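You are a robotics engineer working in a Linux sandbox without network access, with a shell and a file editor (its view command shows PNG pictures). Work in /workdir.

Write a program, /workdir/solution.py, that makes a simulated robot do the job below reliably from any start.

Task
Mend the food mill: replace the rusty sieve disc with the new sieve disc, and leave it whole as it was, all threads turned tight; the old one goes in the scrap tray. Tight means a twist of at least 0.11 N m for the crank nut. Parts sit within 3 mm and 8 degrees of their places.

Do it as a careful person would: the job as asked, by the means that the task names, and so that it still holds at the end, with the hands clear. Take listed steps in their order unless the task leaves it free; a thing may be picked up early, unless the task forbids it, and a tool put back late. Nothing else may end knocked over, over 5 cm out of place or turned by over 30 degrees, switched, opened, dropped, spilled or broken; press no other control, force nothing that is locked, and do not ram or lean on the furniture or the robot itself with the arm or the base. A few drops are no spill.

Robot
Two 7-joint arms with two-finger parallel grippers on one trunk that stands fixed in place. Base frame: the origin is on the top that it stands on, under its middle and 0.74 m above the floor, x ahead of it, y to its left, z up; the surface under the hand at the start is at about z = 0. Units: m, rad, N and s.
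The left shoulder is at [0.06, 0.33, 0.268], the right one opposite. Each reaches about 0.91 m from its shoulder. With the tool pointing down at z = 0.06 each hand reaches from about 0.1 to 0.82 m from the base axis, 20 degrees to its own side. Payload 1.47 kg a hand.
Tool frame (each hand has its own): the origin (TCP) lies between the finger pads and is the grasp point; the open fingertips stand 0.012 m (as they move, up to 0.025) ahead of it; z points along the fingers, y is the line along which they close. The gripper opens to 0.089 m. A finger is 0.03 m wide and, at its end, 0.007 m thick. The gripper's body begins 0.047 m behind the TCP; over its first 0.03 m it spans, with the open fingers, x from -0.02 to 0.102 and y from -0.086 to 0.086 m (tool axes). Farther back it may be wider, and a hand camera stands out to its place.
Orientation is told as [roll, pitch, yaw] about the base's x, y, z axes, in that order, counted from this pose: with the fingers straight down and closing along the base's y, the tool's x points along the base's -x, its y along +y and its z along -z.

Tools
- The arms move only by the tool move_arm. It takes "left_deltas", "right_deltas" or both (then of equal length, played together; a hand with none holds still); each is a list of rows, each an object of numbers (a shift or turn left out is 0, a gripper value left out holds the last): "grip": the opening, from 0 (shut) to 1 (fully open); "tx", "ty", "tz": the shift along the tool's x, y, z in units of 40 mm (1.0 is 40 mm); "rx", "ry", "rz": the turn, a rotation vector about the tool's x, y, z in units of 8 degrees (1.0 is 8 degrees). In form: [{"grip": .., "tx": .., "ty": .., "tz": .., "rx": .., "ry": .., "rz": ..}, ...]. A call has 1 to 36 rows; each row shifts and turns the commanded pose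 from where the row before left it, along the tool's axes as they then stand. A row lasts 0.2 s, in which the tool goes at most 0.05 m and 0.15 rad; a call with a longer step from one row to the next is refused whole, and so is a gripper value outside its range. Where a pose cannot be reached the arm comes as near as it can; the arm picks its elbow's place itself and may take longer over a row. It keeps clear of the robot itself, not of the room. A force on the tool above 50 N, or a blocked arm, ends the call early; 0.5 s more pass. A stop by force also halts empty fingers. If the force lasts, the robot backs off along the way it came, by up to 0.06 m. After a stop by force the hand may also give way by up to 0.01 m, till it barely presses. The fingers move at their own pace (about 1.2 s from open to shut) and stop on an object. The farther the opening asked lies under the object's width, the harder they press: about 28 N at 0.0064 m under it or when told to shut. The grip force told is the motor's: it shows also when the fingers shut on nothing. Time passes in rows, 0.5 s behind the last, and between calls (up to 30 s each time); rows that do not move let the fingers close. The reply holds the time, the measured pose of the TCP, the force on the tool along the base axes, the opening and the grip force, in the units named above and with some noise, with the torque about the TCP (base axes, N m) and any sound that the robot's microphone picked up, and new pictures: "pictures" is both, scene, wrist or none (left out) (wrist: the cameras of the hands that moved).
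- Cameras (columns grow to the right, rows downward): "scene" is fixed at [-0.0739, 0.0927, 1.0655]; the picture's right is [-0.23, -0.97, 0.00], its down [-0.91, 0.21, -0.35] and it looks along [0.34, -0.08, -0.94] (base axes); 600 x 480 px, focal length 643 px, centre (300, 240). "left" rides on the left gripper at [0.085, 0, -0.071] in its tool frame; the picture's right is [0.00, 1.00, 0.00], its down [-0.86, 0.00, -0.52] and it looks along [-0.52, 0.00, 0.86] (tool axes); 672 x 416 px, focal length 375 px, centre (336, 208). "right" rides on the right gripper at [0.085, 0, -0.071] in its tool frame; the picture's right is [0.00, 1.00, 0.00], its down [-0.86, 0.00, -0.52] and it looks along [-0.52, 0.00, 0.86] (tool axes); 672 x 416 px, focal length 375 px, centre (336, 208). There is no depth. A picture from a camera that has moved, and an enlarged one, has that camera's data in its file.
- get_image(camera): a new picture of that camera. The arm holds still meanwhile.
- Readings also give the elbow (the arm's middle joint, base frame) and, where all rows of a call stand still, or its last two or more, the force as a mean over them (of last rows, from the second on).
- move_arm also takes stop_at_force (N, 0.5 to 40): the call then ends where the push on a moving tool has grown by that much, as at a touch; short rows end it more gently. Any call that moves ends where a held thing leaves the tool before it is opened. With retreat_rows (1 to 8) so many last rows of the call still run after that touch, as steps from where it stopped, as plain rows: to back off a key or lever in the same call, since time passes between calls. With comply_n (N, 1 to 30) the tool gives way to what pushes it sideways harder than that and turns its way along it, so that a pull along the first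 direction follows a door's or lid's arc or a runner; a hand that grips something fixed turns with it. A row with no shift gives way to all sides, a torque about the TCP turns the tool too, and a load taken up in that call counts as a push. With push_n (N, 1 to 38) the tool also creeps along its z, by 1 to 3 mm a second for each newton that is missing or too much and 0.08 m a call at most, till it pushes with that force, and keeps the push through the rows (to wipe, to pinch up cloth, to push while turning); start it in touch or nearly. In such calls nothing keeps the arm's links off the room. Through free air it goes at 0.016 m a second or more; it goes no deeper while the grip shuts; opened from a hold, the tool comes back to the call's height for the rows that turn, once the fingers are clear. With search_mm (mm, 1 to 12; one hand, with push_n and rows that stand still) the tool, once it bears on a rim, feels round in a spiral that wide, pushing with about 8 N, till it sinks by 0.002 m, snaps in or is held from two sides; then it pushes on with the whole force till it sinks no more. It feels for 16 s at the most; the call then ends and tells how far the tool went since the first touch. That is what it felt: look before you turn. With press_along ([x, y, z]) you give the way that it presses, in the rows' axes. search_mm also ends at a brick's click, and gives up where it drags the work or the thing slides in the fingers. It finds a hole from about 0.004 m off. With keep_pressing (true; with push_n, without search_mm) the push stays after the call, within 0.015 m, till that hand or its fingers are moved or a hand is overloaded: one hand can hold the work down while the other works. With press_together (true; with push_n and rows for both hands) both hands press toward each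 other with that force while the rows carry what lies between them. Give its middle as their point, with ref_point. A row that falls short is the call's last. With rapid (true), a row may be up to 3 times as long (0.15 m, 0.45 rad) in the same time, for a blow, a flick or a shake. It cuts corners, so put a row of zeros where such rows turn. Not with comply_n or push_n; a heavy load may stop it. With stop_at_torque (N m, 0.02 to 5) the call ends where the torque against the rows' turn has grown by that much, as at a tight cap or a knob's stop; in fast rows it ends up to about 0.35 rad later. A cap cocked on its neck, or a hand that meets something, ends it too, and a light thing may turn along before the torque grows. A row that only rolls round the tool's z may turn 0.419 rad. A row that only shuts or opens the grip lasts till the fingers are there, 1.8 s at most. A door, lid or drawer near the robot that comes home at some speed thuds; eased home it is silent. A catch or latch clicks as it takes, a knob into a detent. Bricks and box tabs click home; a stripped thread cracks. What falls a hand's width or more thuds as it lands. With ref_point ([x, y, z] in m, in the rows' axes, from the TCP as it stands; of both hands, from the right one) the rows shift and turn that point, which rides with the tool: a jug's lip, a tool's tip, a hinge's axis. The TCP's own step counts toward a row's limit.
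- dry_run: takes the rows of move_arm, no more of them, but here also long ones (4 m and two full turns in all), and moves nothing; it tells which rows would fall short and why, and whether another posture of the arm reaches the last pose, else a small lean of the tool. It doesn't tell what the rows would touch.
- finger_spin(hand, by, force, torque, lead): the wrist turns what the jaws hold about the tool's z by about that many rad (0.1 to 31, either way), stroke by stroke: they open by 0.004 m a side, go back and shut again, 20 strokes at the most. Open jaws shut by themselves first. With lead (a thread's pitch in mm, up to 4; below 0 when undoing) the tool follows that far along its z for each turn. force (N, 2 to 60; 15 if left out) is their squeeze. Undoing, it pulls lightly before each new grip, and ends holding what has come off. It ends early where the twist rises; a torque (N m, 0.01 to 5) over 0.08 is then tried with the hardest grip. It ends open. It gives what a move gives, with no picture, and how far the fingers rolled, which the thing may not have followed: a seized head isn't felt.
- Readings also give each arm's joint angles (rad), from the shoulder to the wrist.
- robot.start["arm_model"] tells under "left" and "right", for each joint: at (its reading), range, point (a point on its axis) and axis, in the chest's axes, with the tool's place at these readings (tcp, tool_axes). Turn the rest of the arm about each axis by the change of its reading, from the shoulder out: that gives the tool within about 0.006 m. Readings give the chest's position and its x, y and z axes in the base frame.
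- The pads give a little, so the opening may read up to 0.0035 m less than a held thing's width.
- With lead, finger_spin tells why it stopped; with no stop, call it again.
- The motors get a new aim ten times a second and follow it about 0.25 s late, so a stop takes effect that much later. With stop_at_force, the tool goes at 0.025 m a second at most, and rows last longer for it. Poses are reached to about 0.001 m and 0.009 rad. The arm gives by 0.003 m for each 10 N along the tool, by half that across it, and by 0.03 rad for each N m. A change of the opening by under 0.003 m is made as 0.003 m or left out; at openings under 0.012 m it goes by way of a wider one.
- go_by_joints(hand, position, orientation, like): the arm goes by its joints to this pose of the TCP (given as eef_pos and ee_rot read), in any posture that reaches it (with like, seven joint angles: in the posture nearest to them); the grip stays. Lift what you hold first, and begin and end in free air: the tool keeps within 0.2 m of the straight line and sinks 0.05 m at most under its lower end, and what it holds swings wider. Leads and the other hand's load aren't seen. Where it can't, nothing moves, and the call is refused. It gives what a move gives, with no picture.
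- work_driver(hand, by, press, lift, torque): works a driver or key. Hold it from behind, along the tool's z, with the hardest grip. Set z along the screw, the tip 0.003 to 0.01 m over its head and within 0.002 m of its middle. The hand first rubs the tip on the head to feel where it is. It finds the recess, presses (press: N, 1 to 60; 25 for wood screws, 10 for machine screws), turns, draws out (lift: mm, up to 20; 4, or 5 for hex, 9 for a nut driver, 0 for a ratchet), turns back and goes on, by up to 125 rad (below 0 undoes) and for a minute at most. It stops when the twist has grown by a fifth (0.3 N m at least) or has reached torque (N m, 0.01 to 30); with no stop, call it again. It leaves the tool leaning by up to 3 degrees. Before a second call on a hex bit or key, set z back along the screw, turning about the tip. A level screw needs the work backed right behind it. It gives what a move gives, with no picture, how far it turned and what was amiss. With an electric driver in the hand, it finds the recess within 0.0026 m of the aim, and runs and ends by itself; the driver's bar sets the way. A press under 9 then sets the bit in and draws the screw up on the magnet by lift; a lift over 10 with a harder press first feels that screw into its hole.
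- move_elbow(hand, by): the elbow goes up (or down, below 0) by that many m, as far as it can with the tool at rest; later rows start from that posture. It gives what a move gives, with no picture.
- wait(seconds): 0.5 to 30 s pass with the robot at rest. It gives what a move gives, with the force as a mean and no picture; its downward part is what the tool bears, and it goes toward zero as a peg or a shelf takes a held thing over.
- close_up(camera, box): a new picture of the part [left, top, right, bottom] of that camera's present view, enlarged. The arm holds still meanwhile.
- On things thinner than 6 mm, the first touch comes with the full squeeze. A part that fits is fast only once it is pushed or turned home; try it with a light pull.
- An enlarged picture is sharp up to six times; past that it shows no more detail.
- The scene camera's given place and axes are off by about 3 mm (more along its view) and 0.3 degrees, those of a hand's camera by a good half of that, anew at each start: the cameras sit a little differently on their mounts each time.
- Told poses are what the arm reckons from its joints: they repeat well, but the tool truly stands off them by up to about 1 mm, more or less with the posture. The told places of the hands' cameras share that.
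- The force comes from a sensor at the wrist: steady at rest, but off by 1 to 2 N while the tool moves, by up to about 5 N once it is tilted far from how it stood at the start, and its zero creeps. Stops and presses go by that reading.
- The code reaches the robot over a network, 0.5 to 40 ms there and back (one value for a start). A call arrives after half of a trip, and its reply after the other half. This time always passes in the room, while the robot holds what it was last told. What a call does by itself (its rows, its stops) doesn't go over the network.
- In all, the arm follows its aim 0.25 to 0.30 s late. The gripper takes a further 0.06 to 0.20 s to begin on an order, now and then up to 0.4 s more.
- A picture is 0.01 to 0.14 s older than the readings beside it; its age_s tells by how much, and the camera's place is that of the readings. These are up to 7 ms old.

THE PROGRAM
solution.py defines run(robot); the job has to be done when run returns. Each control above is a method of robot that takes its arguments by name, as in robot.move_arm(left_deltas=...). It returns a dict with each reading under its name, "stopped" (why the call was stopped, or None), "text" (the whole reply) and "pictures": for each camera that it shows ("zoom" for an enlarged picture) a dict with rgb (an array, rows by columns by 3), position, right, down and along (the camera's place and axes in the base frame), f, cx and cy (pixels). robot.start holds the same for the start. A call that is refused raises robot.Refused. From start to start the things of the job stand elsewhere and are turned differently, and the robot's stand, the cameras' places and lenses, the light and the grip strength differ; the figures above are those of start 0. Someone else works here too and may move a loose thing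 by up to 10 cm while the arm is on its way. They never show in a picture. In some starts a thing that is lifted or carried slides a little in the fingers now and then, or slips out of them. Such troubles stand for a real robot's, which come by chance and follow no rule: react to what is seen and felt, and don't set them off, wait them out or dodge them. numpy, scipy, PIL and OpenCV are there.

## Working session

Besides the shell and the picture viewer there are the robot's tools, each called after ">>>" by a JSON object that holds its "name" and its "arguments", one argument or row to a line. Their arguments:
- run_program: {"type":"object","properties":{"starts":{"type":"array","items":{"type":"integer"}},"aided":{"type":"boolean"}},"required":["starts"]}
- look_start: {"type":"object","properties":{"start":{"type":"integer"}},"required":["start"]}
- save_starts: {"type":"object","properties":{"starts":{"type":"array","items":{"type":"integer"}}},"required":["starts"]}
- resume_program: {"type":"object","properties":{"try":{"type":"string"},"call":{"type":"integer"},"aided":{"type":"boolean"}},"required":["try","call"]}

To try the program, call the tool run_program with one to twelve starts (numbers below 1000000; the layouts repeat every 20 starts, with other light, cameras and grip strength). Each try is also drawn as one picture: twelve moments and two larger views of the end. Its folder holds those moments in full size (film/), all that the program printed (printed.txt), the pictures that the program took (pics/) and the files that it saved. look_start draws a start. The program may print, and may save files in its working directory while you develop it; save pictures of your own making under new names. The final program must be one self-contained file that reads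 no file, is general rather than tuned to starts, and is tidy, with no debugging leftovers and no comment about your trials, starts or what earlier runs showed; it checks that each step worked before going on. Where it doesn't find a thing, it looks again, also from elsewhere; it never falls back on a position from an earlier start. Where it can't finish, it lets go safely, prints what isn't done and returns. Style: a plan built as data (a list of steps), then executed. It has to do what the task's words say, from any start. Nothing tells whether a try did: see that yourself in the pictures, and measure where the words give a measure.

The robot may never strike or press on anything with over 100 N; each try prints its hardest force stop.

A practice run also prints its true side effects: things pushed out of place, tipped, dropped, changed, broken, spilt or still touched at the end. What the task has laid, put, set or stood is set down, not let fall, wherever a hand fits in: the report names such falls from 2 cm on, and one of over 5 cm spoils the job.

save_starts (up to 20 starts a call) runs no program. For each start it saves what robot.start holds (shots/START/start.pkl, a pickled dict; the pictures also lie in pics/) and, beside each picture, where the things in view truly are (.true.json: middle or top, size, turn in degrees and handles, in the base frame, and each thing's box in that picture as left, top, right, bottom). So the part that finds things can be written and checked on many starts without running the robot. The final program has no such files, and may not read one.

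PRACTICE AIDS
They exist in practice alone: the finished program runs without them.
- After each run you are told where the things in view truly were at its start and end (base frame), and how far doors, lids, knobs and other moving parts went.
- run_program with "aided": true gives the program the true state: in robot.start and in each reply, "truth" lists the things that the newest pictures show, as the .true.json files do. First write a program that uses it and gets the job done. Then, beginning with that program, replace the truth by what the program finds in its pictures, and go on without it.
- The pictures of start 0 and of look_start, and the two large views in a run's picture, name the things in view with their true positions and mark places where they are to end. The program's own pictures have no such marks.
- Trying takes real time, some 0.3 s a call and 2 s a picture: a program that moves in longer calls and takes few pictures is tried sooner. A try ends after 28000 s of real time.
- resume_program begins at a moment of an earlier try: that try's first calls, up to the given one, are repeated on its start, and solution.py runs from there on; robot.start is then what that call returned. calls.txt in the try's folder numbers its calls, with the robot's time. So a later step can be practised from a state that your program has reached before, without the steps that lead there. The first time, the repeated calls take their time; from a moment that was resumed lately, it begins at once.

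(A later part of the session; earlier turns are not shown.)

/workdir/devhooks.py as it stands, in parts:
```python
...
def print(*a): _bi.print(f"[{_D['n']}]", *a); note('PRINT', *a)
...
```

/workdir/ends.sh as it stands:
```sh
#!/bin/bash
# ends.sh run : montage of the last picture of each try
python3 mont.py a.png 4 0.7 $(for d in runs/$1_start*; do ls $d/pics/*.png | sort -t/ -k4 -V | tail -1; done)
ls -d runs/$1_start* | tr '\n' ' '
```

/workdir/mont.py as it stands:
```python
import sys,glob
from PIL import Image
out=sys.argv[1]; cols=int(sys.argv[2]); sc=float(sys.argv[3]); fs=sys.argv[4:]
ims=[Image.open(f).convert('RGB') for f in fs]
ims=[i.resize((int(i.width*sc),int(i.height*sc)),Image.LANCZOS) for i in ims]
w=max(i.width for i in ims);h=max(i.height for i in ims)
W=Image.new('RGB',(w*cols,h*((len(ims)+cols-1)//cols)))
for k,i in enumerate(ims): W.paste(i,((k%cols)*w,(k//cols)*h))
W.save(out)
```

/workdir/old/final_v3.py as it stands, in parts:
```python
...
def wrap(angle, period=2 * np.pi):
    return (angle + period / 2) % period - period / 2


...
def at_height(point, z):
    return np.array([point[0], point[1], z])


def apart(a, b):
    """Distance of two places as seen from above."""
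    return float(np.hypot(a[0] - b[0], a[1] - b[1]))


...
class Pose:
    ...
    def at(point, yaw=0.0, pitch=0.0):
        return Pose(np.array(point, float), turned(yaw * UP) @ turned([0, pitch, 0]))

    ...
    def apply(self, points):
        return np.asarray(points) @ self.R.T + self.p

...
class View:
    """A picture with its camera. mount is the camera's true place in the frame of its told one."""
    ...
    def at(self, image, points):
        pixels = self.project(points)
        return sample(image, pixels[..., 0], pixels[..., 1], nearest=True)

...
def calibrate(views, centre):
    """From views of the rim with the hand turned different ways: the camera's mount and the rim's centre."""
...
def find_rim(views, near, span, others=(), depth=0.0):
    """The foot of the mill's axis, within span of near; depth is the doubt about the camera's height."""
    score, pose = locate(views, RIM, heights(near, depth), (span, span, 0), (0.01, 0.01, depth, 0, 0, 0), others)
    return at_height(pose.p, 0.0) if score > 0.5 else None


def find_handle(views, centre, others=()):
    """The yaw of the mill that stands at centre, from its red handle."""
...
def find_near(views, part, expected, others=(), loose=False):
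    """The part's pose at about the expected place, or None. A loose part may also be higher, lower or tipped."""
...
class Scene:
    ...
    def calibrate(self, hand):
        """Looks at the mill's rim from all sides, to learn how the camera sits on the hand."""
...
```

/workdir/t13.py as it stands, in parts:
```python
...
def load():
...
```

View /workdir/a.png

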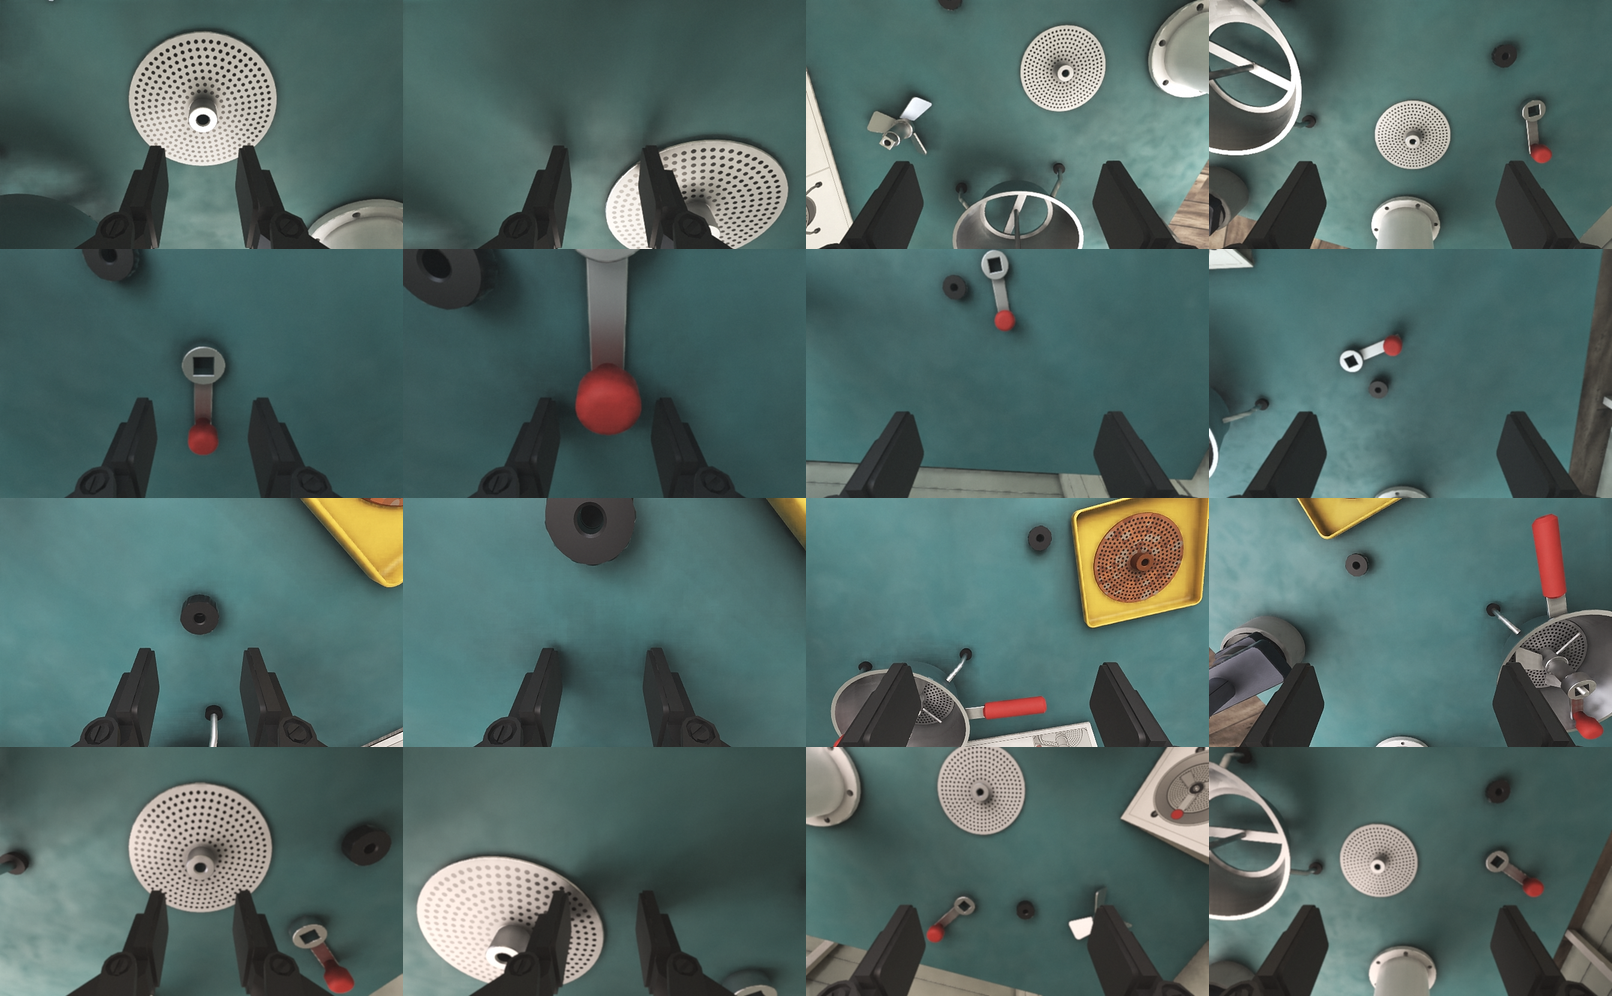

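>>> {"name": "run_program", "arguments": {
  "starts": [1004,2025,3046,4067,5088,6109,7130,8151,9172,10193,11214,12235],
  "aided": false
}}

```text
start 1004: the program ran to its end; ended at 724 s after 374 calls; force stops 0; side effects: none; picture: runs/078_start1004/film.png
truly, at the start (base frame, m): food mill bowl middle [0.317, 0.02, 0.059], turned -95.0 degrees; sieve disc middle [0.338, -0.249, 0.01], turned -3.0 degrees; mill paddle middle [0.303, -0.039, 0.07], turned -95.0 degrees; mill crank middle [0.301, -0.063, 0.11], turned -95.0 degrees; crank nut middle [0.304, -0.031, 0.117], turned -95.0 degrees; rusty sieve disc middle [0.304, -0.031, 0.042], turned -95.0 degrees; scrap tray inside top [0.3, 0.27, 0.004], turned -90.0 degrees; leaflet middle [0.592, -0.022, 0.133], turned -105.0 degrees; scrap tray middle [0.3, 0.27, 0.01], turned -90.0 degrees
truly, at the end (base frame, m): food mill bowl middle [0.32, 0.017, 0.059], turned -95.0 degrees; mill crank middle [0.306, -0.065, 0.111], turned -93.0 degrees; rusty sieve disc middle [0.3, 0.272, 0.014], turned -55.0 degrees; scrap tray inside top [0.3, 0.27, 0.004], turned -90.0 degrees
put the paddle back: the paddle slipped out of the fingers
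The mill is mended.

start 2025: the program ran to its end; ended at 615 s after 321 calls; force stops 0; side effects: none; picture: runs/078_start2025/film.png
truly, at the start (base frame, m): food mill bowl middle [0.38, -0.017, 0.059], turned -60.0 degrees; sieve disc middle [0.197, -0.311, 0.01], turned 17.0 degrees; mill paddle middle [0.402, -0.073, 0.07], turned -60.0 degrees; mill crank middle [0.414, -0.094, 0.11], turned -60.0 degrees; crank nut middle [0.398, -0.066, 0.117], turned -60.0 degrees; rusty sieve disc middle [0.398, -0.066, 0.042], turned -60.0 degrees; scrap tray inside top [0.3, 0.27, 0.004], turned -90.0 degrees; scrap tray middle [0.3, 0.27, 0.01], turned -90.0 degrees; leaflet middle [0.668, -0.004, 0.133], turned -89.0 degrees
truly, at the end (base frame, m): food mill bowl middle [0.38, -0.017, 0.059], turned -62.0 degrees; sieve disc middle [0.397, -0.066, 0.042], turned 45.0 degrees; mill paddle middle [0.401, -0.073, 0.07], turned -61.0 degrees; mill crank middle [0.413, -0.093, 0.11], turned -63.0 degrees; crank nut middle [0.397, -0.066, 0.117], turned 87.0 degrees; rusty sieve disc middle [0.3, 0.272, 0.014], turned -22.0 degrees; scrap tray inside top [0.3, 0.27, 0.004], turned -90.0 degrees
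The mill is mended.

start 3046: the program ran to its end; ended at 709 s after 373 calls; force stops 0; side effects: none; picture: runs/078_start3046/film.png
truly, at the start (base frame, m): food mill bowl middle [0.342, -0.044, 0.059], turned -89.0 degrees; sieve disc middle [0.241, -0.284, 0.01], turned -93.0 degrees; mill paddle middle [0.334, -0.104, 0.07], turned -89.0 degrees; mill crank middle [0.335, -0.127, 0.11], turned -89.0 degrees; crank nut middle [0.334, -0.095, 0.117], turned -89.0 degrees; rusty sieve disc middle [0.334, -0.095, 0.042], turned -89.0 degrees; scrap tray inside top [0.3, 0.27, 0.004], turned -90.0 degrees; leaflet middle [0.621, -0.071, 0.133], turned -104.0 degrees
truly, at the end (base frame, m): food mill bowl middle [0.336, -0.047, 0.059], turned -89.0 degrees; sieve disc middle [0.329, -0.098, 0.042], turned -66.0 degrees; mill paddle middle [0.329, -0.106, 0.07], turned -90.0 degrees; mill crank middle [0.328, -0.13, 0.11], turned -92.0 degrees; crank nut middle [0.329, -0.098, 0.117], turned 15.0 degrees; rusty sieve disc middle [0.3, 0.272, 0.014], turned -42.0 degrees; scrap tray inside top [0.3, 0.27, 0.004], turned -90.0 degrees
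lift the crank off and lay it aside: the crank is caught
The mill is mended.

start 4067: the program ran to its end; ended at 669 s after 327 calls; force stops 0; side effects: none; picture: runs/078_start4067/film.png
truly, at the start (base frame, m): food mill bowl middle [0.304, 0.003, 0.059], turned -71.0 degrees; sieve disc middle [0.245, -0.293, 0.01], turned 118.0 degrees; mill paddle middle [0.316, -0.056, 0.07], turned -71.0 degrees; mill crank middle [0.324, -0.078, 0.11], turned -71.0 degrees; crank nut middle [0.313, -0.048, 0.117], turned -71.0 degrees; rusty sieve disc middle [0.313, -0.048, 0.042], turned -71.0 degrees; scrap tray inside top [0.3, 0.27, 0.004], turned -90.0 degrees; leaflet middle [0.652, -0.005, 0.133], turned -95.0 degrees; scrap tray middle [0.3, 0.27, 0.01], turned -90.0 degrees
truly, at the end (base frame, m): rusty sieve disc middle [0.3, 0.272, 0.014], turned -40.0 degrees; scrap tray inside top [0.3, 0.27, 0.004], turned -90.0 degrees
put the new disc in: the new sieve disc is not where it was expected
The mill is mended.

start 5088: the program ran to its end; ended at 607 s after 316 calls; force stops 0; side effects: none; picture: runs/078_start5088/film.png
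truly, at the start (base frame, m): food mill bowl middle [0.379, -0.146, 0.059], turned -75.0 degrees; sieve disc middle [0.209, -0.45, 0.01], turned -15.0 degrees; mill paddle middle [0.386, -0.206, 0.07], turned -75.0 degrees; mill crank middle [0.393, -0.228, 0.11], turned -75.0 degrees; crank nut middle [0.384, -0.197, 0.117], turned -75.0 degrees; rusty sieve disc middle [0.384, -0.197, 0.042], turned -75.0 degrees; leaflet middle [0.647, -0.24, 0.133], turned -89.0 degrees; scrap tray middle [0.3, 0.12, 0.01], turned -90.0 degrees
truly, at the end (base frame, m): food mill bowl middle [0.375, -0.148, 0.059], turned -76.0 degrees; sieve disc middle [0.38, -0.199, 0.042], turned 45.0 degrees; mill paddle middle [0.381, -0.208, 0.07], turned -77.0 degrees; mill crank middle [0.387, -0.23, 0.11], turned -78.0 degrees; crank nut middle [0.379, -0.2, 0.117], turned 20.0 degrees; rusty sieve disc middle [0.299, 0.119, 0.014], turned -76.0 degrees; scrap tray inside top [0.3, 0.12, 0.004], turned -90.0 degrees
The mill is mended.

start 6109: the program ran to its end; ended at 940 s after 454 calls; force stops 0; side effects: none; picture: runs/078_start6109/film.png
truly, at the start (base frame, m): food mill bowl middle [0.321, -0.017, 0.059], turned -90.0 degrees; sieve disc middle [0.227, -0.27, 0.01], turned -167.0 degrees; mill paddle middle [0.313, -0.077, 0.07], turned -90.0 degrees; mill crank middle [0.313, -0.1, 0.11], turned -90.0 degrees; crank nut middle [0.313, -0.068, 0.117], turned -90.0 degrees; rusty sieve disc middle [0.313, -0.068, 0.042], turned -90.0 degrees; scrap tray inside top [0.25, 0.32, 0.004], turned -90.0 degrees; leaflet middle [0.585, 0.006, 0.133], turned -99.0 degrees
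truly, at the end (base frame, m): food mill bowl middle [0.319, -0.019, 0.059], turned -90.0 degrees; sieve disc middle [0.311, -0.07, 0.042], turned -141.0 degrees; mill paddle middle [0.311, -0.078, 0.07], turned -90.0 degrees; mill crank middle [0.311, -0.101, 0.111], turned -92.0 degrees; rusty sieve disc middle [0.249, 0.32, 0.014], turned 123.0 degrees; scrap tray inside top [0.25, 0.32, 0.004], turned -90.0 degrees
put the rusty disc in the scrap tray: the rusty sieve disc slipped out of the fingers
put the new disc in: the new sieve disc slipped out of the fingers
The mill is mended.

start 7130: the program ran to its end; ended at 645 s after 328 calls; force stops 0; side effects: none; picture: runs/078_start7130/film.png
truly, at the start (base frame, m): food mill bowl middle [0.347, 0.112, 0.059], turned -95.0 degrees; sieve disc middle [0.162, -0.181, 0.01], turned -6.0 degrees; mill paddle middle [0.332, 0.053, 0.07], turned -95.0 degrees; mill crank middle [0.331, 0.03, 0.11], turned -95.0 degrees; crank nut middle [0.334, 0.062, 0.117], turned -95.0 degrees; rusty sieve disc middle [0.334, 0.062, 0.042], turned -95.0 degrees; scrap tray inside top [0.3, 0.37, 0.004], turned -90.0 degrees; leaflet middle [0.615, 0.063, 0.133], turned -97.0 degrees; scrap tray middle [0.3, 0.37, 0.01], turned -90.0 degrees
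truly, at the end (base frame, m): food mill bowl middle [0.349, 0.111, 0.059], turned -98.0 degrees; sieve disc middle [0.335, 0.061, 0.042], turned -9.0 degrees; mill paddle middle [0.333, 0.053, 0.07], turned -95.0 degrees; mill crank middle [0.332, 0.03, 0.111], turned -96.0 degrees; crank nut middle [0.334, 0.061, 0.117], turned 126.0 degrees; rusty sieve disc middle [0.3, 0.37, 0.014], turned -41.0 degrees; scrap tray inside top [0.3, 0.37, 0.004], turned -90.0 degrees; scrap tray middle [0.3, 0.37, 0.01], turned -90.0 degrees
The mill is mended.

start 8151: the program ran to its end; ended at 626 s after 317 calls; force stops 0; side effects: none; picture: runs/078_start8151/film.png
truly, at the start (base frame, m): food mill bowl middle [0.263, 0.015, 0.059], turned -96.0 degrees; sieve disc middle [0.296, -0.238, 0.01], turned -105.0 degrees; mill paddle middle [0.248, -0.044, 0.07], turned -96.0 degrees; mill crank middle [0.246, -0.067, 0.11], turned -96.0 degrees; crank nut middle [0.249, -0.035, 0.117], turned -96.0 degrees; rusty sieve disc middle [0.249, -0.035, 0.042], turned -96.0 degrees; scrap tray inside top [0.3, 0.27, 0.004], turned -90.0 degrees; scrap tray middle [0.3, 0.27, 0.01], turned -90.0 degrees; leaflet middle [0.646, 0.01, 0.133], turned -81.0 degrees
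truly, at the end (base frame, m): food mill bowl middle [0.26, 0.014, 0.059], turned -97.0 degrees; sieve disc middle [0.245, -0.037, 0.042], turned -66.0 degrees; mill paddle middle [0.245, -0.045, 0.07], turned -95.0 degrees; mill crank middle [0.243, -0.068, 0.111], turned -96.0 degrees; crank nut middle [0.246, -0.036, 0.117], turned -10.0 degrees; rusty sieve disc middle [0.299, 0.27, 0.014], turned -50.0 degrees; scrap tray inside top [0.3, 0.27, 0.004], turned -90.0 degrees
The mill is mended.

start 9172: the program ran to its end; ended at 658 s after 343 calls; force stops 0; side effects: none; picture: runs/078_start9172/film.png
truly, at the start (base frame, m): food mill bowl middle [0.407, 0.007, 0.059], turned -90.0 degrees; sieve disc middle [0.116, -0.158, 0.01], turned -53.0 degrees; mill paddle middle [0.399, -0.053, 0.07], turned -90.0 degrees; mill crank middle [0.399, -0.077, 0.11], turned -90.0 degrees; crank nut middle [0.399, -0.044, 0.117], turned -90.0 degrees; rusty sieve disc middle [0.399, -0.044, 0.042], turned -90.0 degrees; scrap tray inside top [0.3, 0.27, 0.004], turned -90.0 degrees; leaflet middle [0.649, 0.078, 0.133], turned -97.0 degrees; scrap tray middle [0.3, 0.27, 0.01], turned -90.0 degrees
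truly, at the end (base frame, m): food mill bowl middle [0.407, 0.002, 0.059], turned -90.0 degrees; rusty sieve disc middle [0.3, 0.271, 0.014], turned -56.0 degrees; scrap tray inside top [0.3, 0.27, 0.004], turned -90.0 degrees
The mill is mended.

start 10193: the program ran to its end; ended at 716 s after 362 calls; force stops 0; side effects: none; picture: runs/078_start10193/film.png
truly, at the start (base frame, m): food mill bowl middle [0.283, -0.035, 0.059], turned -79.0 degrees; sieve disc middle [0.287, -0.333, 0.01], turned -138.0 degrees; mill paddle middle [0.285, -0.095, 0.07], turned -79.0 degrees; mill crank middle [0.29, -0.119, 0.11], turned -79.0 degrees; crank nut middle [0.284, -0.087, 0.117], turned -79.0 degrees; rusty sieve disc middle [0.284, -0.087, 0.042], turned -79.0 degrees; scrap tray inside top [0.25, 0.27, 0.004], turned -90.0 degrees; leaflet middle [0.56, 0.083, 0.133], turned -101.0 degrees; scrap tray middle [0.25, 0.27, 0.01], turned -90.0 degrees
truly, at the end (base frame, m): food mill bowl middle [0.284, -0.039, 0.059], turned -81.0 degrees; sieve disc middle [0.284, -0.091, 0.042], turned -100.0 degrees; mill paddle middle [0.284, -0.099, 0.07], turned -84.0 degrees; mill crank middle [0.286, -0.122, 0.111], turned -86.0 degrees; rusty sieve disc middle [0.249, 0.272, 0.014], turned -43.0 degrees; scrap tray inside top [0.25, 0.27, 0.004], turned -90.0 degrees
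put the new disc in: the new sieve disc is not where it was expected
The mill is mended.

start 11214: the program ran to its end; ended at 677 s after 349 calls; force stops 0; side effects: none; picture: runs/078_start11214/film.png
truly, at the start (base frame, m): food mill bowl middle [0.251, -0.002, 0.059], turned -91.0 degrees; sieve disc middle [0.272, -0.299, 0.01], turned -34.0 degrees; mill paddle middle [0.24, -0.062, 0.07], turned -91.0 degrees; mill crank middle [0.24, -0.085, 0.11], turned -91.0 degrees; crank nut middle [0.241, -0.053, 0.117], turned -91.0 degrees; rusty sieve disc middle [0.241, -0.053, 0.042], turned -91.0 degrees; scrap tray inside top [0.3, 0.27, 0.004], turned -90.0 degrees; scrap tray middle [0.3, 0.27, 0.01], turned -90.0 degrees; leaflet middle [0.569, -0.094, 0.133], turned -78.0 degrees
truly, at the end (base frame, m): food mill bowl middle [0.248, -0.006, 0.059], turned -94.0 degrees; sieve disc middle [0.236, -0.057, 0.042], turned 6.0 degrees; mill paddle middle [0.235, -0.064, 0.07], turned -95.0 degrees; mill crank middle [0.233, -0.088, 0.11], turned -97.0 degrees; crank nut middle [0.236, -0.056, 0.117], turned -132.0 degrees; rusty sieve disc middle [0.301, 0.272, 0.014], turned -42.0 degrees; scrap tray inside top [0.3, 0.27, 0.004], turned -90.0 degrees
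The mill is mended.

start 12235: the program ran to its end; ended at 624 s after 320 calls; force stops 0; side effects: none; picture: runs/078_start12235/film.png
truly, at the start (base frame, m): food mill bowl middle [0.348, 0.002, 0.059], turned -69.0 degrees; sieve disc middle [0.224, -0.271, 0.01], turned -151.0 degrees; mill paddle middle [0.361, -0.058, 0.07], turned -69.0 degrees; mill crank middle [0.37, -0.079, 0.11], turned -69.0 degrees; crank nut middle [0.358, -0.049, 0.117], turned -69.0 degrees; rusty sieve disc middle [0.358, -0.049, 0.042], turned -69.0 degrees; scrap tray inside top [0.3, 0.27, 0.004], turned -90.0 degrees; leaflet middle [0.65, -0.02, 0.133], turned -96.0 degrees; scrap tray middle [0.3, 0.27, 0.01], turned -90.0 degrees
truly, at the end (base frame, m): food mill bowl middle [0.347, 0.001, 0.059], turned -70.0 degrees; mill crank middle [0.368, -0.079, 0.111], turned -69.0 degrees; rusty sieve disc middle [0.3, 0.272, 0.014], turned -40.0 degrees; scrap tray inside top [0.3, 0.27, 0.004], turned -90.0 degrees
The mill is mended.
```

```bash
cd /workdir; ls runs/078_start4067/pics | tail -4; cat runs/078_start4067/pics/$(ls runs/078_start4067/pics | grep json | tail -1); ./ends.sh 078
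```

```text
368_right.json
368_right.png
370_right.json
370_right.png
{"position": [0.3196, 0.0345, 0.2508], "right": [0.9979, -0.0656, 0.003], "down": [-0.0577, -0.8538, 0.5174], "along": [-0.0315, -0.5165, -0.8557], "f": 375.0, "cx": 336.0, "cy": 208.0, "age_s": 0.032}runs/078_start1004 runs/078_start10193 runs/078_start11214 runs/078_start12235 runs/078_start2025 runs/078_start3046 runs/078_start4067 runs/078_start5088 runs/078_start6109 runs/078_start7130 runs/078_start8151 runs/078_start9172 
```

View /workdir/a.png

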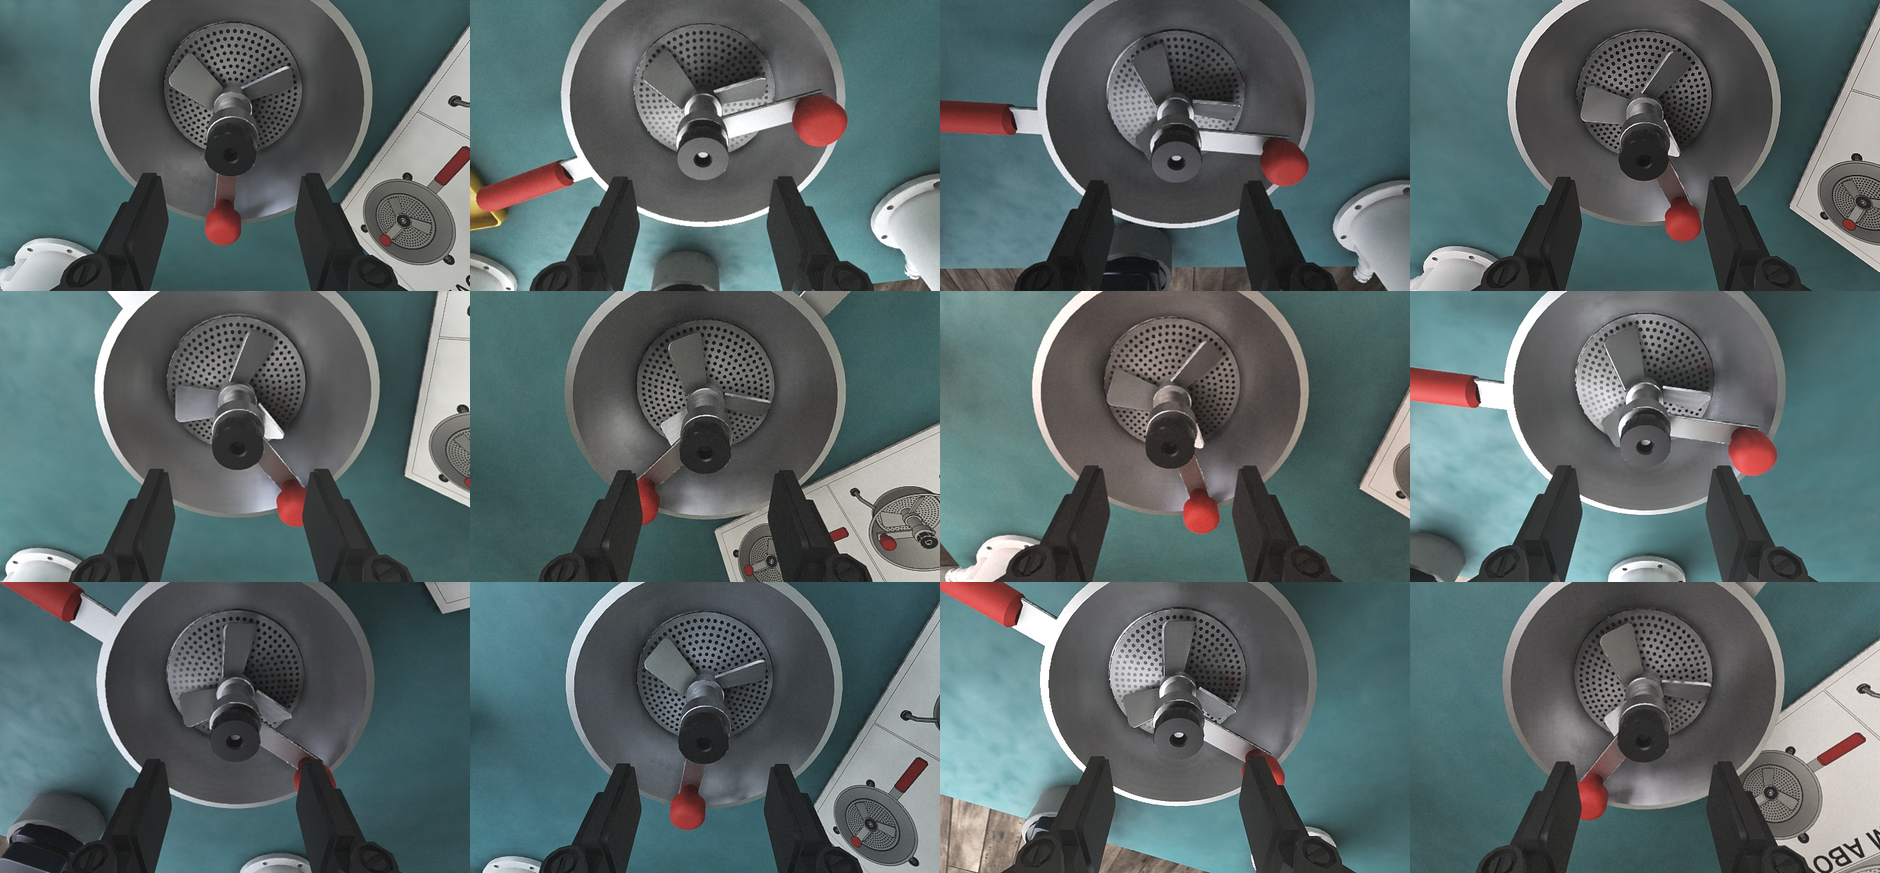

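```bash
cd /workdir && cat > measure.py <<'E'
"""measure.py RUN...: mill and part poses at the start and end of each try, from its saved wrist pictures"""
import sys, glob, json, importlib.util, numpy as np
from PIL import Image
spec=importlib.util.spec_from_file_location('S','/workdir/old/final_v3.py'); S=importlib.util.module_from_spec(spec); sys.modules['S']=S; spec.loader.exec_module(S)
from scipy.spatial.transform import Rotation
Pose=S.Pose
def view(f, opening, palette=None):
    j=json.load(open(f[:-3]+'json')); j['rgb']=np.array(Image.open(f).convert('RGB'))
    C=np.array([j['right'],j['down'],j['along']]).T
    a=np.arcsin(0.52); ct=np.array([[0,1,0],[-np.cos(a),0,-np.sin(a)],[-np.sin(a),0,np.cos(a)]]).T
    Rt=Rotation.from_matrix(C@ct.T).as_matrix(); p=np.array(j['position'])-Rt@[0.085,0,-0.071]
    return S.View(j,Pose(p,Rt*S.TO_TOOL),opening,Pose(),palette)
for run in sys.argv[1:]:
    for d in sorted(glob.glob(f'runs/{run}_start*'),key=lambda d:int(d.split('start')[1])):
        fs=sorted(f for f in glob.glob(d+'/pics/*_right.png') if '/000_' not in f)
        pal=view(fs[0],0.0888).palette
        first=[view(f,0.05,pal) for f in fs[3:7]]; last=[view(f,0.06,pal) for f in fs[-2:]]
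        c0=S.find_rim(first[:1],S.at_height(first[0].hand_pose.p,0),0.02,depth=0.008)
        mount,c0=S.calibrate(first,c0); y0=S.find_handle(first,c0)
        for v in last: v.camera=v.told@mount
        c1=S.find_rim(last,S.at_height(last[0].hand_pose.p,0),0.02); y1=S.find_handle(last,c1)
        out=f'{d[5:]:16s} mill moved {1e3*S.apart(c0,c1):4.1f} mm '
        if y1 is None: out+='handle unseen; turns below are from the start |'; y1=y0
        else: out+=f'{np.degrees(S.wrap(y1-y0)):+3.0f} deg |'
        mill=Pose.at(c1,y1); seats={p:mill@Pose(p.seat_z*S.UP) for p in S.STACK}
        for p in S.STACK:
            others=[(q.shape,seats[q]) for q in S.STACK if q is not p]+[(S.RIM,mill)]
            pose=S.find_near(last,p,seats[p],others,loose=True)
            if pose is None: out+=f' {p.name[-6:]} unseen'; continue
            out+=f' {p.name.split()[-1]} {1e3*np.linalg.norm(pose.apply(p.shape.middle)-seats[p].apply(p.shape.middle)):.1f}mm t{np.degrees(pose.tilt):.0f}'+(f' y{np.degrees(S.wrap(pose.yaw-y1)):+.0f}' if p.period else '')
        print(out,flush=True)
E
python3 measure.py 076 077 078
```

```text
076_start500     mill moved  3.0 mm handle unseen; turns below are from the start | disc 0.6mm t1 paddle 1.1mm t1 y-3 crank 1.1mm t2 y-3 nut 0.3mm t0
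076_start501     mill moved  2.8 mm handle unseen; turns below are from the start | disc 0.5mm t0 paddle 1.2mm t0 y+5 crank 3.2mm t1 y+5 nut 0.2mm t0
076_start502     mill moved  3.3 mm  -1 deg | disc 0.6mm t0 paddle 0.8mm t0 y+5 crank 3.1mm t2 y+5 nut 0.2mm t1
076_start503     mill moved  2.8 mm handle unseen; turns below are from the start | disc 0.3mm t1 paddle 0.6mm t0 y-1 crank 1.2mm t4 y-3 nut 0.5mm t0
076_start504     mill moved  3.9 mm handle unseen; turns below are from the start | disc 0.5mm t1 paddle 1.0mm t1 y-6 crank 2.6mm t1 y-6 nut 0.3mm t0
076_start505     mill moved  3.7 mm handle unseen; turns below are from the start | disc 0.6mm t1 paddle 0.7mm t0 y-4 crank 2.1mm t1 y-5 nut 0.2mm t0
076_start506     mill moved  6.0 mm  -0 deg | disc 0.8mm t1 paddle 1.4mm t1 y+1 crank 1.8mm t1 y+0 nut 0.6mm t1
076_start507     mill moved  1.4 mm  -1 deg | disc 0.8mm t1 paddle 0.5mm t0 y+1 crank 1.6mm t1 y+0 nut 0.4mm t0
076_start508     mill moved  1.7 mm  +1 deg | disc 0.6mm t1 paddle 0.6mm t0 y+1 crank 1.4mm t1 y+1 nut 0.3mm t1
076_start509     mill moved  3.5 mm handle unseen; turns below are from the start | disc 0.5mm t0 paddle 1.2mm t1 y-3 crank 2.1mm t2 y-4 nut 0.3mm t0
076_start510     mill moved  3.5 mm  -1 deg | disc 0.2mm t1 paddle 0.9mm t1 y+1 crank 1.4mm t0 y-1 nut 0.5mm t0
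076_start511     mill moved  1.7 mm  -2 deg | disc 0.2mm t0 paddle 0.7mm t1 y-0 crank 0.8mm t1 y-0 nut 0.2mm t1
077_start512     mill moved  4.6 mm  -3 deg | disc 0.9mm t0 paddle 1.1mm t0 y-2 crank 1.5mm t1 y-3 nut 0.3mm t1
077_start513     mill moved  3.3 mm  +1 deg | disc 0.6mm t0 paddle 0.7mm t0 y+3 crank 1.7mm t2 y+2 nut 0.3mm t1
077_start514     mill moved  1.8 mm  +1 deg | disc 0.4mm t1 paddle 0.6mm t0 y+0 crank 0.6mm t2 y-0 nut 0.3mm t1
077_start515     mill moved  2.6 mm  -7 deg | disc 0.6mm t0 paddle 1.0mm t1 y+0 crank 1.1mm t2 y-2 nut 0.3mm t0
077_start516     mill moved  5.8 mm  -3 deg | disc 1.1mm t1 paddle 1.3mm t1 y+0 crank 1.2mm t1 y+0 nut 0.3mm t1
077_start517     mill moved  2.1 mm  -1 deg | disc 1.1mm t0 paddle 1.0mm t0 y-122 crank 1.3mm t1 y-3 nut 0.3mm t0
077_start518     mill moved  3.6 mm  -1 deg | disc 0.7mm t1 paddle 0.8mm t0 y-0 crank 0.5mm t2 y-0 nut 0.1mm t1
077_start519     mill moved  6.1 mm  -2 deg | disc 0.5mm t0 paddle 1.5mm t1 y-0 crank 1.1mm t2 y-1 nut 0.6mm t1
077_start520     mill moved  3.3 mm handle unseen; turns below are from the start | disc 1.0mm t1 paddle 1.3mm t1 y-2 crank 1.8mm t2 y-3 nut 0.6mm t1
077_start521     mill moved  4.3 mm  -3 deg | disc 0.5mm t0 paddle 1.5mm t1 y+1 crank 0.9mm t2 y-0 nut 0.3mm t1
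077_start522     mill moved  3.5 mm  -2 deg | disc 0.4mm t0 paddle 1.3mm t1 y+121 crank 1.1mm t2 y+0 nut 0.8mm t1
077_start523     mill moved  5.0 mm handle unseen; turns below are from the start | disc 0.7mm t0 paddle 1.8mm t0 y+2 crank 1.7mm t4 y+1 nut 0.8mm t1
078_start1004    mill moved  4.0 mm  -0 deg | disc 1.0mm t1 paddle 0.6mm t1 y+3 crank 1.6mm t3 y+3 nut 0.2mm t0
078_start2025    mill moved  0.9 mm handle unseen; turns below are from the start | disc 0.8mm t1 paddle 0.6mm t0 y-1 crank 1.1mm t5 y-3 nut 0.3mm t0
078_start3046    mill moved  6.6 mm handle unseen; turns below are from the start | disc 0.7mm t1 paddle 0.7mm t0 y-2 crank 1.7mm t2 y-4 nut 0.2mm t1
078_start4067    mill moved  2.9 mm  -2 deg | disc 0.8mm t1 paddle 0.8mm t0 y-1 crank 1.1mm t4 y-1 nut 0.1mm t1
078_start5088    mill moved  5.5 mm  -2 deg | disc 0.7mm t0 paddle 1.4mm t1 y-121 crank 1.1mm t2 y-1 nut 0.4mm t1
078_start6109    mill moved  2.9 mm  -0 deg | disc 0.6mm t1 paddle 1.0mm t0 y-0 crank 1.0mm t0 y-2 nut 0.1mm t1
078_start7130    mill moved  0.9 mm  -3 deg | disc 1.1mm t0 paddle 1.2mm t1 y+2 crank 2.3mm t2 y+1 nut 0.4mm t0
078_start8151    mill moved  4.3 mm  -0 deg | disc 1.1mm t1 paddle 1.2mm t1 y+1 crank 1.8mm t1 y+1 nut 0.5mm t1
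078_start9172    mill moved  4.4 mm handle unseen; turns below are from the start | disc 0.8mm t1 paddle 0.9mm t0 y+1 crank 1.1mm t1 y-1 nut 0.1mm t0
078_start10193   mill moved  3.9 mm  -2 deg | disc 0.7mm t0 paddle 0.8mm t0 y-4 crank 1.5mm t2 y-4 nut 0.2mm t1
078_start11214   mill moved  6.1 mm  -2 deg | disc 0.9mm t1 paddle 1.1mm t1 y-2 crank 1.5mm t1 y-3 nut 0.3mm t1
078_start12235   mill moved  2.3 mm  -1 deg | disc 0.9mm t1 paddle 0.7mm t0 y+1 crank 1.9mm t1 y+1 nut 0.3mm t0
```

```bash
cd /workdir; cat devhooks.py; ls runs/075_start466 | head -40; cat yaws.py; grep -n "=====" runs/075_start466/log.txt | tail -4
```

```text
# ======== development hooks
import pickle as _pk, traceback as _tb, time as _time
np.set_printoptions(suppress=True, precision=4, linewidth=200)
_D = dict(n=0, t=0.0, truth={}, views=[], job=None, maps=[], pics=0)
_NAMES = {'new sieve disc': 'sieve disc', 'paddle': 'mill paddle', 'crank': 'mill crank'}
def _fmt(x):
    if isinstance(x, (float, np.floating)): return round(float(x), 4)
    if isinstance(x, np.ndarray): return x.round(4 if np.abs(x).max() < 1 else 1)
    return x
import builtins as _bi
def note(*a):
    with open('log.txt', 'a') as f: _bi.print(f"  [{_D['n']} {_D['t']:.0f}s]", *map(_fmt, a), file=f)
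def print(*a): _bi.print(f"[{_D['n']}]", *a); note('PRINT', *a)
def log_call(link, control, arguments, reply):
    _D['n'] += 1; _D['t'] = reply.get('t', _D['t'])
    if reply.get('stopped') and 'asked' not in reply['stopped']: note('STOP', control, reply['stopped'])
    for k in reply:
        if 'sound' in k or 'hear' in k: print('SOUND', reply[k])
    if control == 'dry_run' and 'fall short' in reply['text']: note('dry', reply['text'][:230].replace(chr(10), ' '))
    if control == 'get_image': _D['truth'] = {t['name']: t for t in reply.get('truth') or []}
def log_view(job, hand, view):
    _D['job'] = job
    P = lambda p: None if p is None else (p.p.copy(), p.R.copy())
    _D['views'].append(dict(n=_D['n'], hand=hand.name, pose=P(hand.pose), opening=hand.opening, mount=P(hand.mount), tint=hand.palette, part=hand.part and hand.part.name,
                            hold=P(hand.hold), mill=P(job.mill), fitted={k.name: P(v) for k, v in job.fitted.items()}, lying={k.name: P(v) for k, v in job.lying.items()}, truth=_D['truth'], joints=hand.reading('joint angles'), lost={k.name: P(v) for k, v in job.lost.items()}))
    _pk.dump(_D['views'], open('views.pkl', 'wb'))
def log_map(job, spot, cost):
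    note('spot', spot, cost)
    im = np.dstack([job.table.known * 200] * 3).astype(np.uint8)
    for c, r in job.footprints(): im[job.table.distance(c) < r] = (200, 100, 0)
    im[job.table.distance(spot) < 0.02] = (0, 0, 255)
    cv2.imwrite(f"map{_D['n']}.png", cv2.resize(im.transpose(1, 0, 2)[::-1, ::-1], None, fx=4, fy=4, interpolation=cv2.INTER_NEAREST))
def compare(name, pose):
    t = _D['truth'].get(_NAMES.get(name, name))
    if not t or 'centre' not in t or pose is None: return
    off = {'crank': (0.0317, 0, 0.0168), 'paddle': (0.009, 0, 0.034), 'food mill bowl': (-0.0513, 0.0085, 0.059), 'crank nut': (0, 0, 0.0085)}.get(name, (0, 0, 0.01))
    a = np.radians(t['yaw'])
    c = Pose.at(pose.p, a + (0 if name in ('crank', 'paddle', 'food mill bowl') else 0)).apply(off) if name != 'crank' else pose.apply(off)
    note('   truth', name, 'err mm', ((c - t['centre']) * 1e3).round(1), 'yaw', round(np.degrees(pose.yaw), 1), t['yaw'], 'tilt', round(np.degrees(pose.tilt), 1), t['tilt'], 'at', t['centre'])
_run = run
def run(robot):
    try: _run(robot)
    except Exception: _tb.print_exc(); print(_tb.format_exc())
    note('end')
import io as _io, base64 as _b64, zlib as _zl
_THINGS = {t.name: t for t in (TRAY, OLD_DISC, NEW_DISC, PADDLE, CRANK, NUT)}
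_RESUME = None
def trace(e):
    if not isinstance(e, Trouble): print(_tb.format_exc())
def snapshot(job, step, attempt=0):
    _D['step'] = step
    class P(_pk.Pickler):
        def persistent_id(self, o):
            if isinstance(o, Thing): return ('T', o.name)
            if isinstance(o, Link): return ('L',)
            if isinstance(o, Hand): return ('H', o.name)
            if isinstance(o, Pose): return ('P', o.p.tolist(), o.R.tolist())
            if isinstance(o, Table): return ('M', np.packbits(o.known).tobytes())
    f = _io.BytesIO(); P(f).dump((PLAN.index(step) if step in PLAN else -1, _D['n'], job.__dict__, job.left.__dict__, job.right.__dict__))
    open(f"state_{_D['n']}.txt", 'w').write(_b64.b64encode(_zl.compress(f.getvalue())).decode())
def skip(job, number):
    global _RESUME
    if _RESUME is None: return False
    if isinstance(_RESUME, str):
        class U(_pk.Unpickler):
            def persistent_load(self, i):
                if i[0] == 'T': return _THINGS[i[1]]
                if i[0] == 'L': return job.left.link
                if i[0] == 'H': return hands[i[1]]
                if i[0] == 'P': return Pose(np.array(i[1]), np.array(i[2]))
                t = Table(); t.known = np.unpackbits(np.frombuffer(i[1], np.uint8))[:t.known.size].reshape(t.known.shape).astype(bool); return t
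        hands = dict(left=job.left, right=job.right)
        _RESUME, _D['n'], j, l, r = U(_io.BytesIO(_zl.decompress(_b64.b64decode(_RESUME)))).load()
        job.__dict__.update(j); job.left.__dict__.update(l); job.right.__dict__.update(r); job.left.table = job.right.table = job.table
    if number < _RESUME: return True
    _RESUME = None
    return False
_FITS = []
def note_fit(score, count=None, pose=None, rests=True):
    if pose is not None: return _FITS.append((score, count, pose)) if rests else None
    L = sorted(_FITS, key=lambda f: -(f[0] - score) * f[1]); _FITS.clear(); out = []
    for s, c, p in L:
        if all(np.linalg.norm(p.p - q.p) > 0.008 or np.linalg.norm(p.R[:, 2] - q.R[:, 2]) > 0.5 for _, _, q in out): out.append((s, c, p))
    return ' '.join(f"{s:.2f}x{c:.0f}@({p.p[0]:.3f},{p.p[1]:.3f},{p.p[2]:.3f})/{np.degrees(p.tilt):.0f}" for s, c, p in out[:3])
calls.txt
film
film.png
log.txt
map111.png
map140.png
map90.png
pics
printed.txt
solution.py
state_0.txt
state_101.txt
state_126.txt
state_151.txt
state_17.txt
state_188.txt
state_215.txt
state_244.txt
state_26.txt
state_264.txt
state_330.txt
state_359.txt
state_391.txt
state_396.txt
views.pkl
import sys,glob,pickle,numpy as np,re
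for r in sys.argv[1:]:
  for d in sorted(glob.glob(f'/workdir/runs/{r}*')):
    try: L=pickle.load(open(d+'/views.pkl','rb'))
    except Exception: continue
    log=open(d+'/log.txt').read(); marks=[(int(m[1]),m[2]) for m in re.finditer(r'\[(\d+) \d+s\] ===== (.*)',log)]
    rel=lambda e,k:(e['truth'][k]['yaw']-e['truth']['food mill bowl']['yaw']) if k in e['truth'] and 'food mill bowl' in e['truth'] else None
    out=[]
    for k in ('mill paddle','mill crank'):
        y0=next((rel(e,k) for e in L if rel(e,k) is not None),None); s=k[5:]+':'
        for aim in ('put the crank back','start the crank nut','check that'):
            n=[n for n,a in marks if a.startswith(aim)]
            if not n or y0 is None: continue
            es=[e for e in L if rel(e,k) is not None and (e['n']>n[-1] if aim!='put the crank back' else False)] if aim=='check that' else [e for e in L if rel(e,k) is not None and e['n']<=n[-1]][::-1]
            if es and not (k=='mill crank' and aim=='put the crank back'): s+=f" {(rel(es[0],k)-y0+180)%360-180:+.0f}"
        out.append(s)
    b=[e['truth']['food mill bowl'] for e in L if 'food mill bowl' in e['truth']]
    print(d[-11:],*out,'| bowl', b and (round(b[-1]['yaw']-b[0]['yaw']), np.round((np.array(b[-1]['centre'])-b[0]['centre'])*1e3)))
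234:  [330 595s] ===== start the crank nut on its thread
252:  [359 649s] ===== turn the crank nut tight
276:  [391 744s] ===== check that the mill is whole
289:  [396 751s] ===== take the hands clear
```

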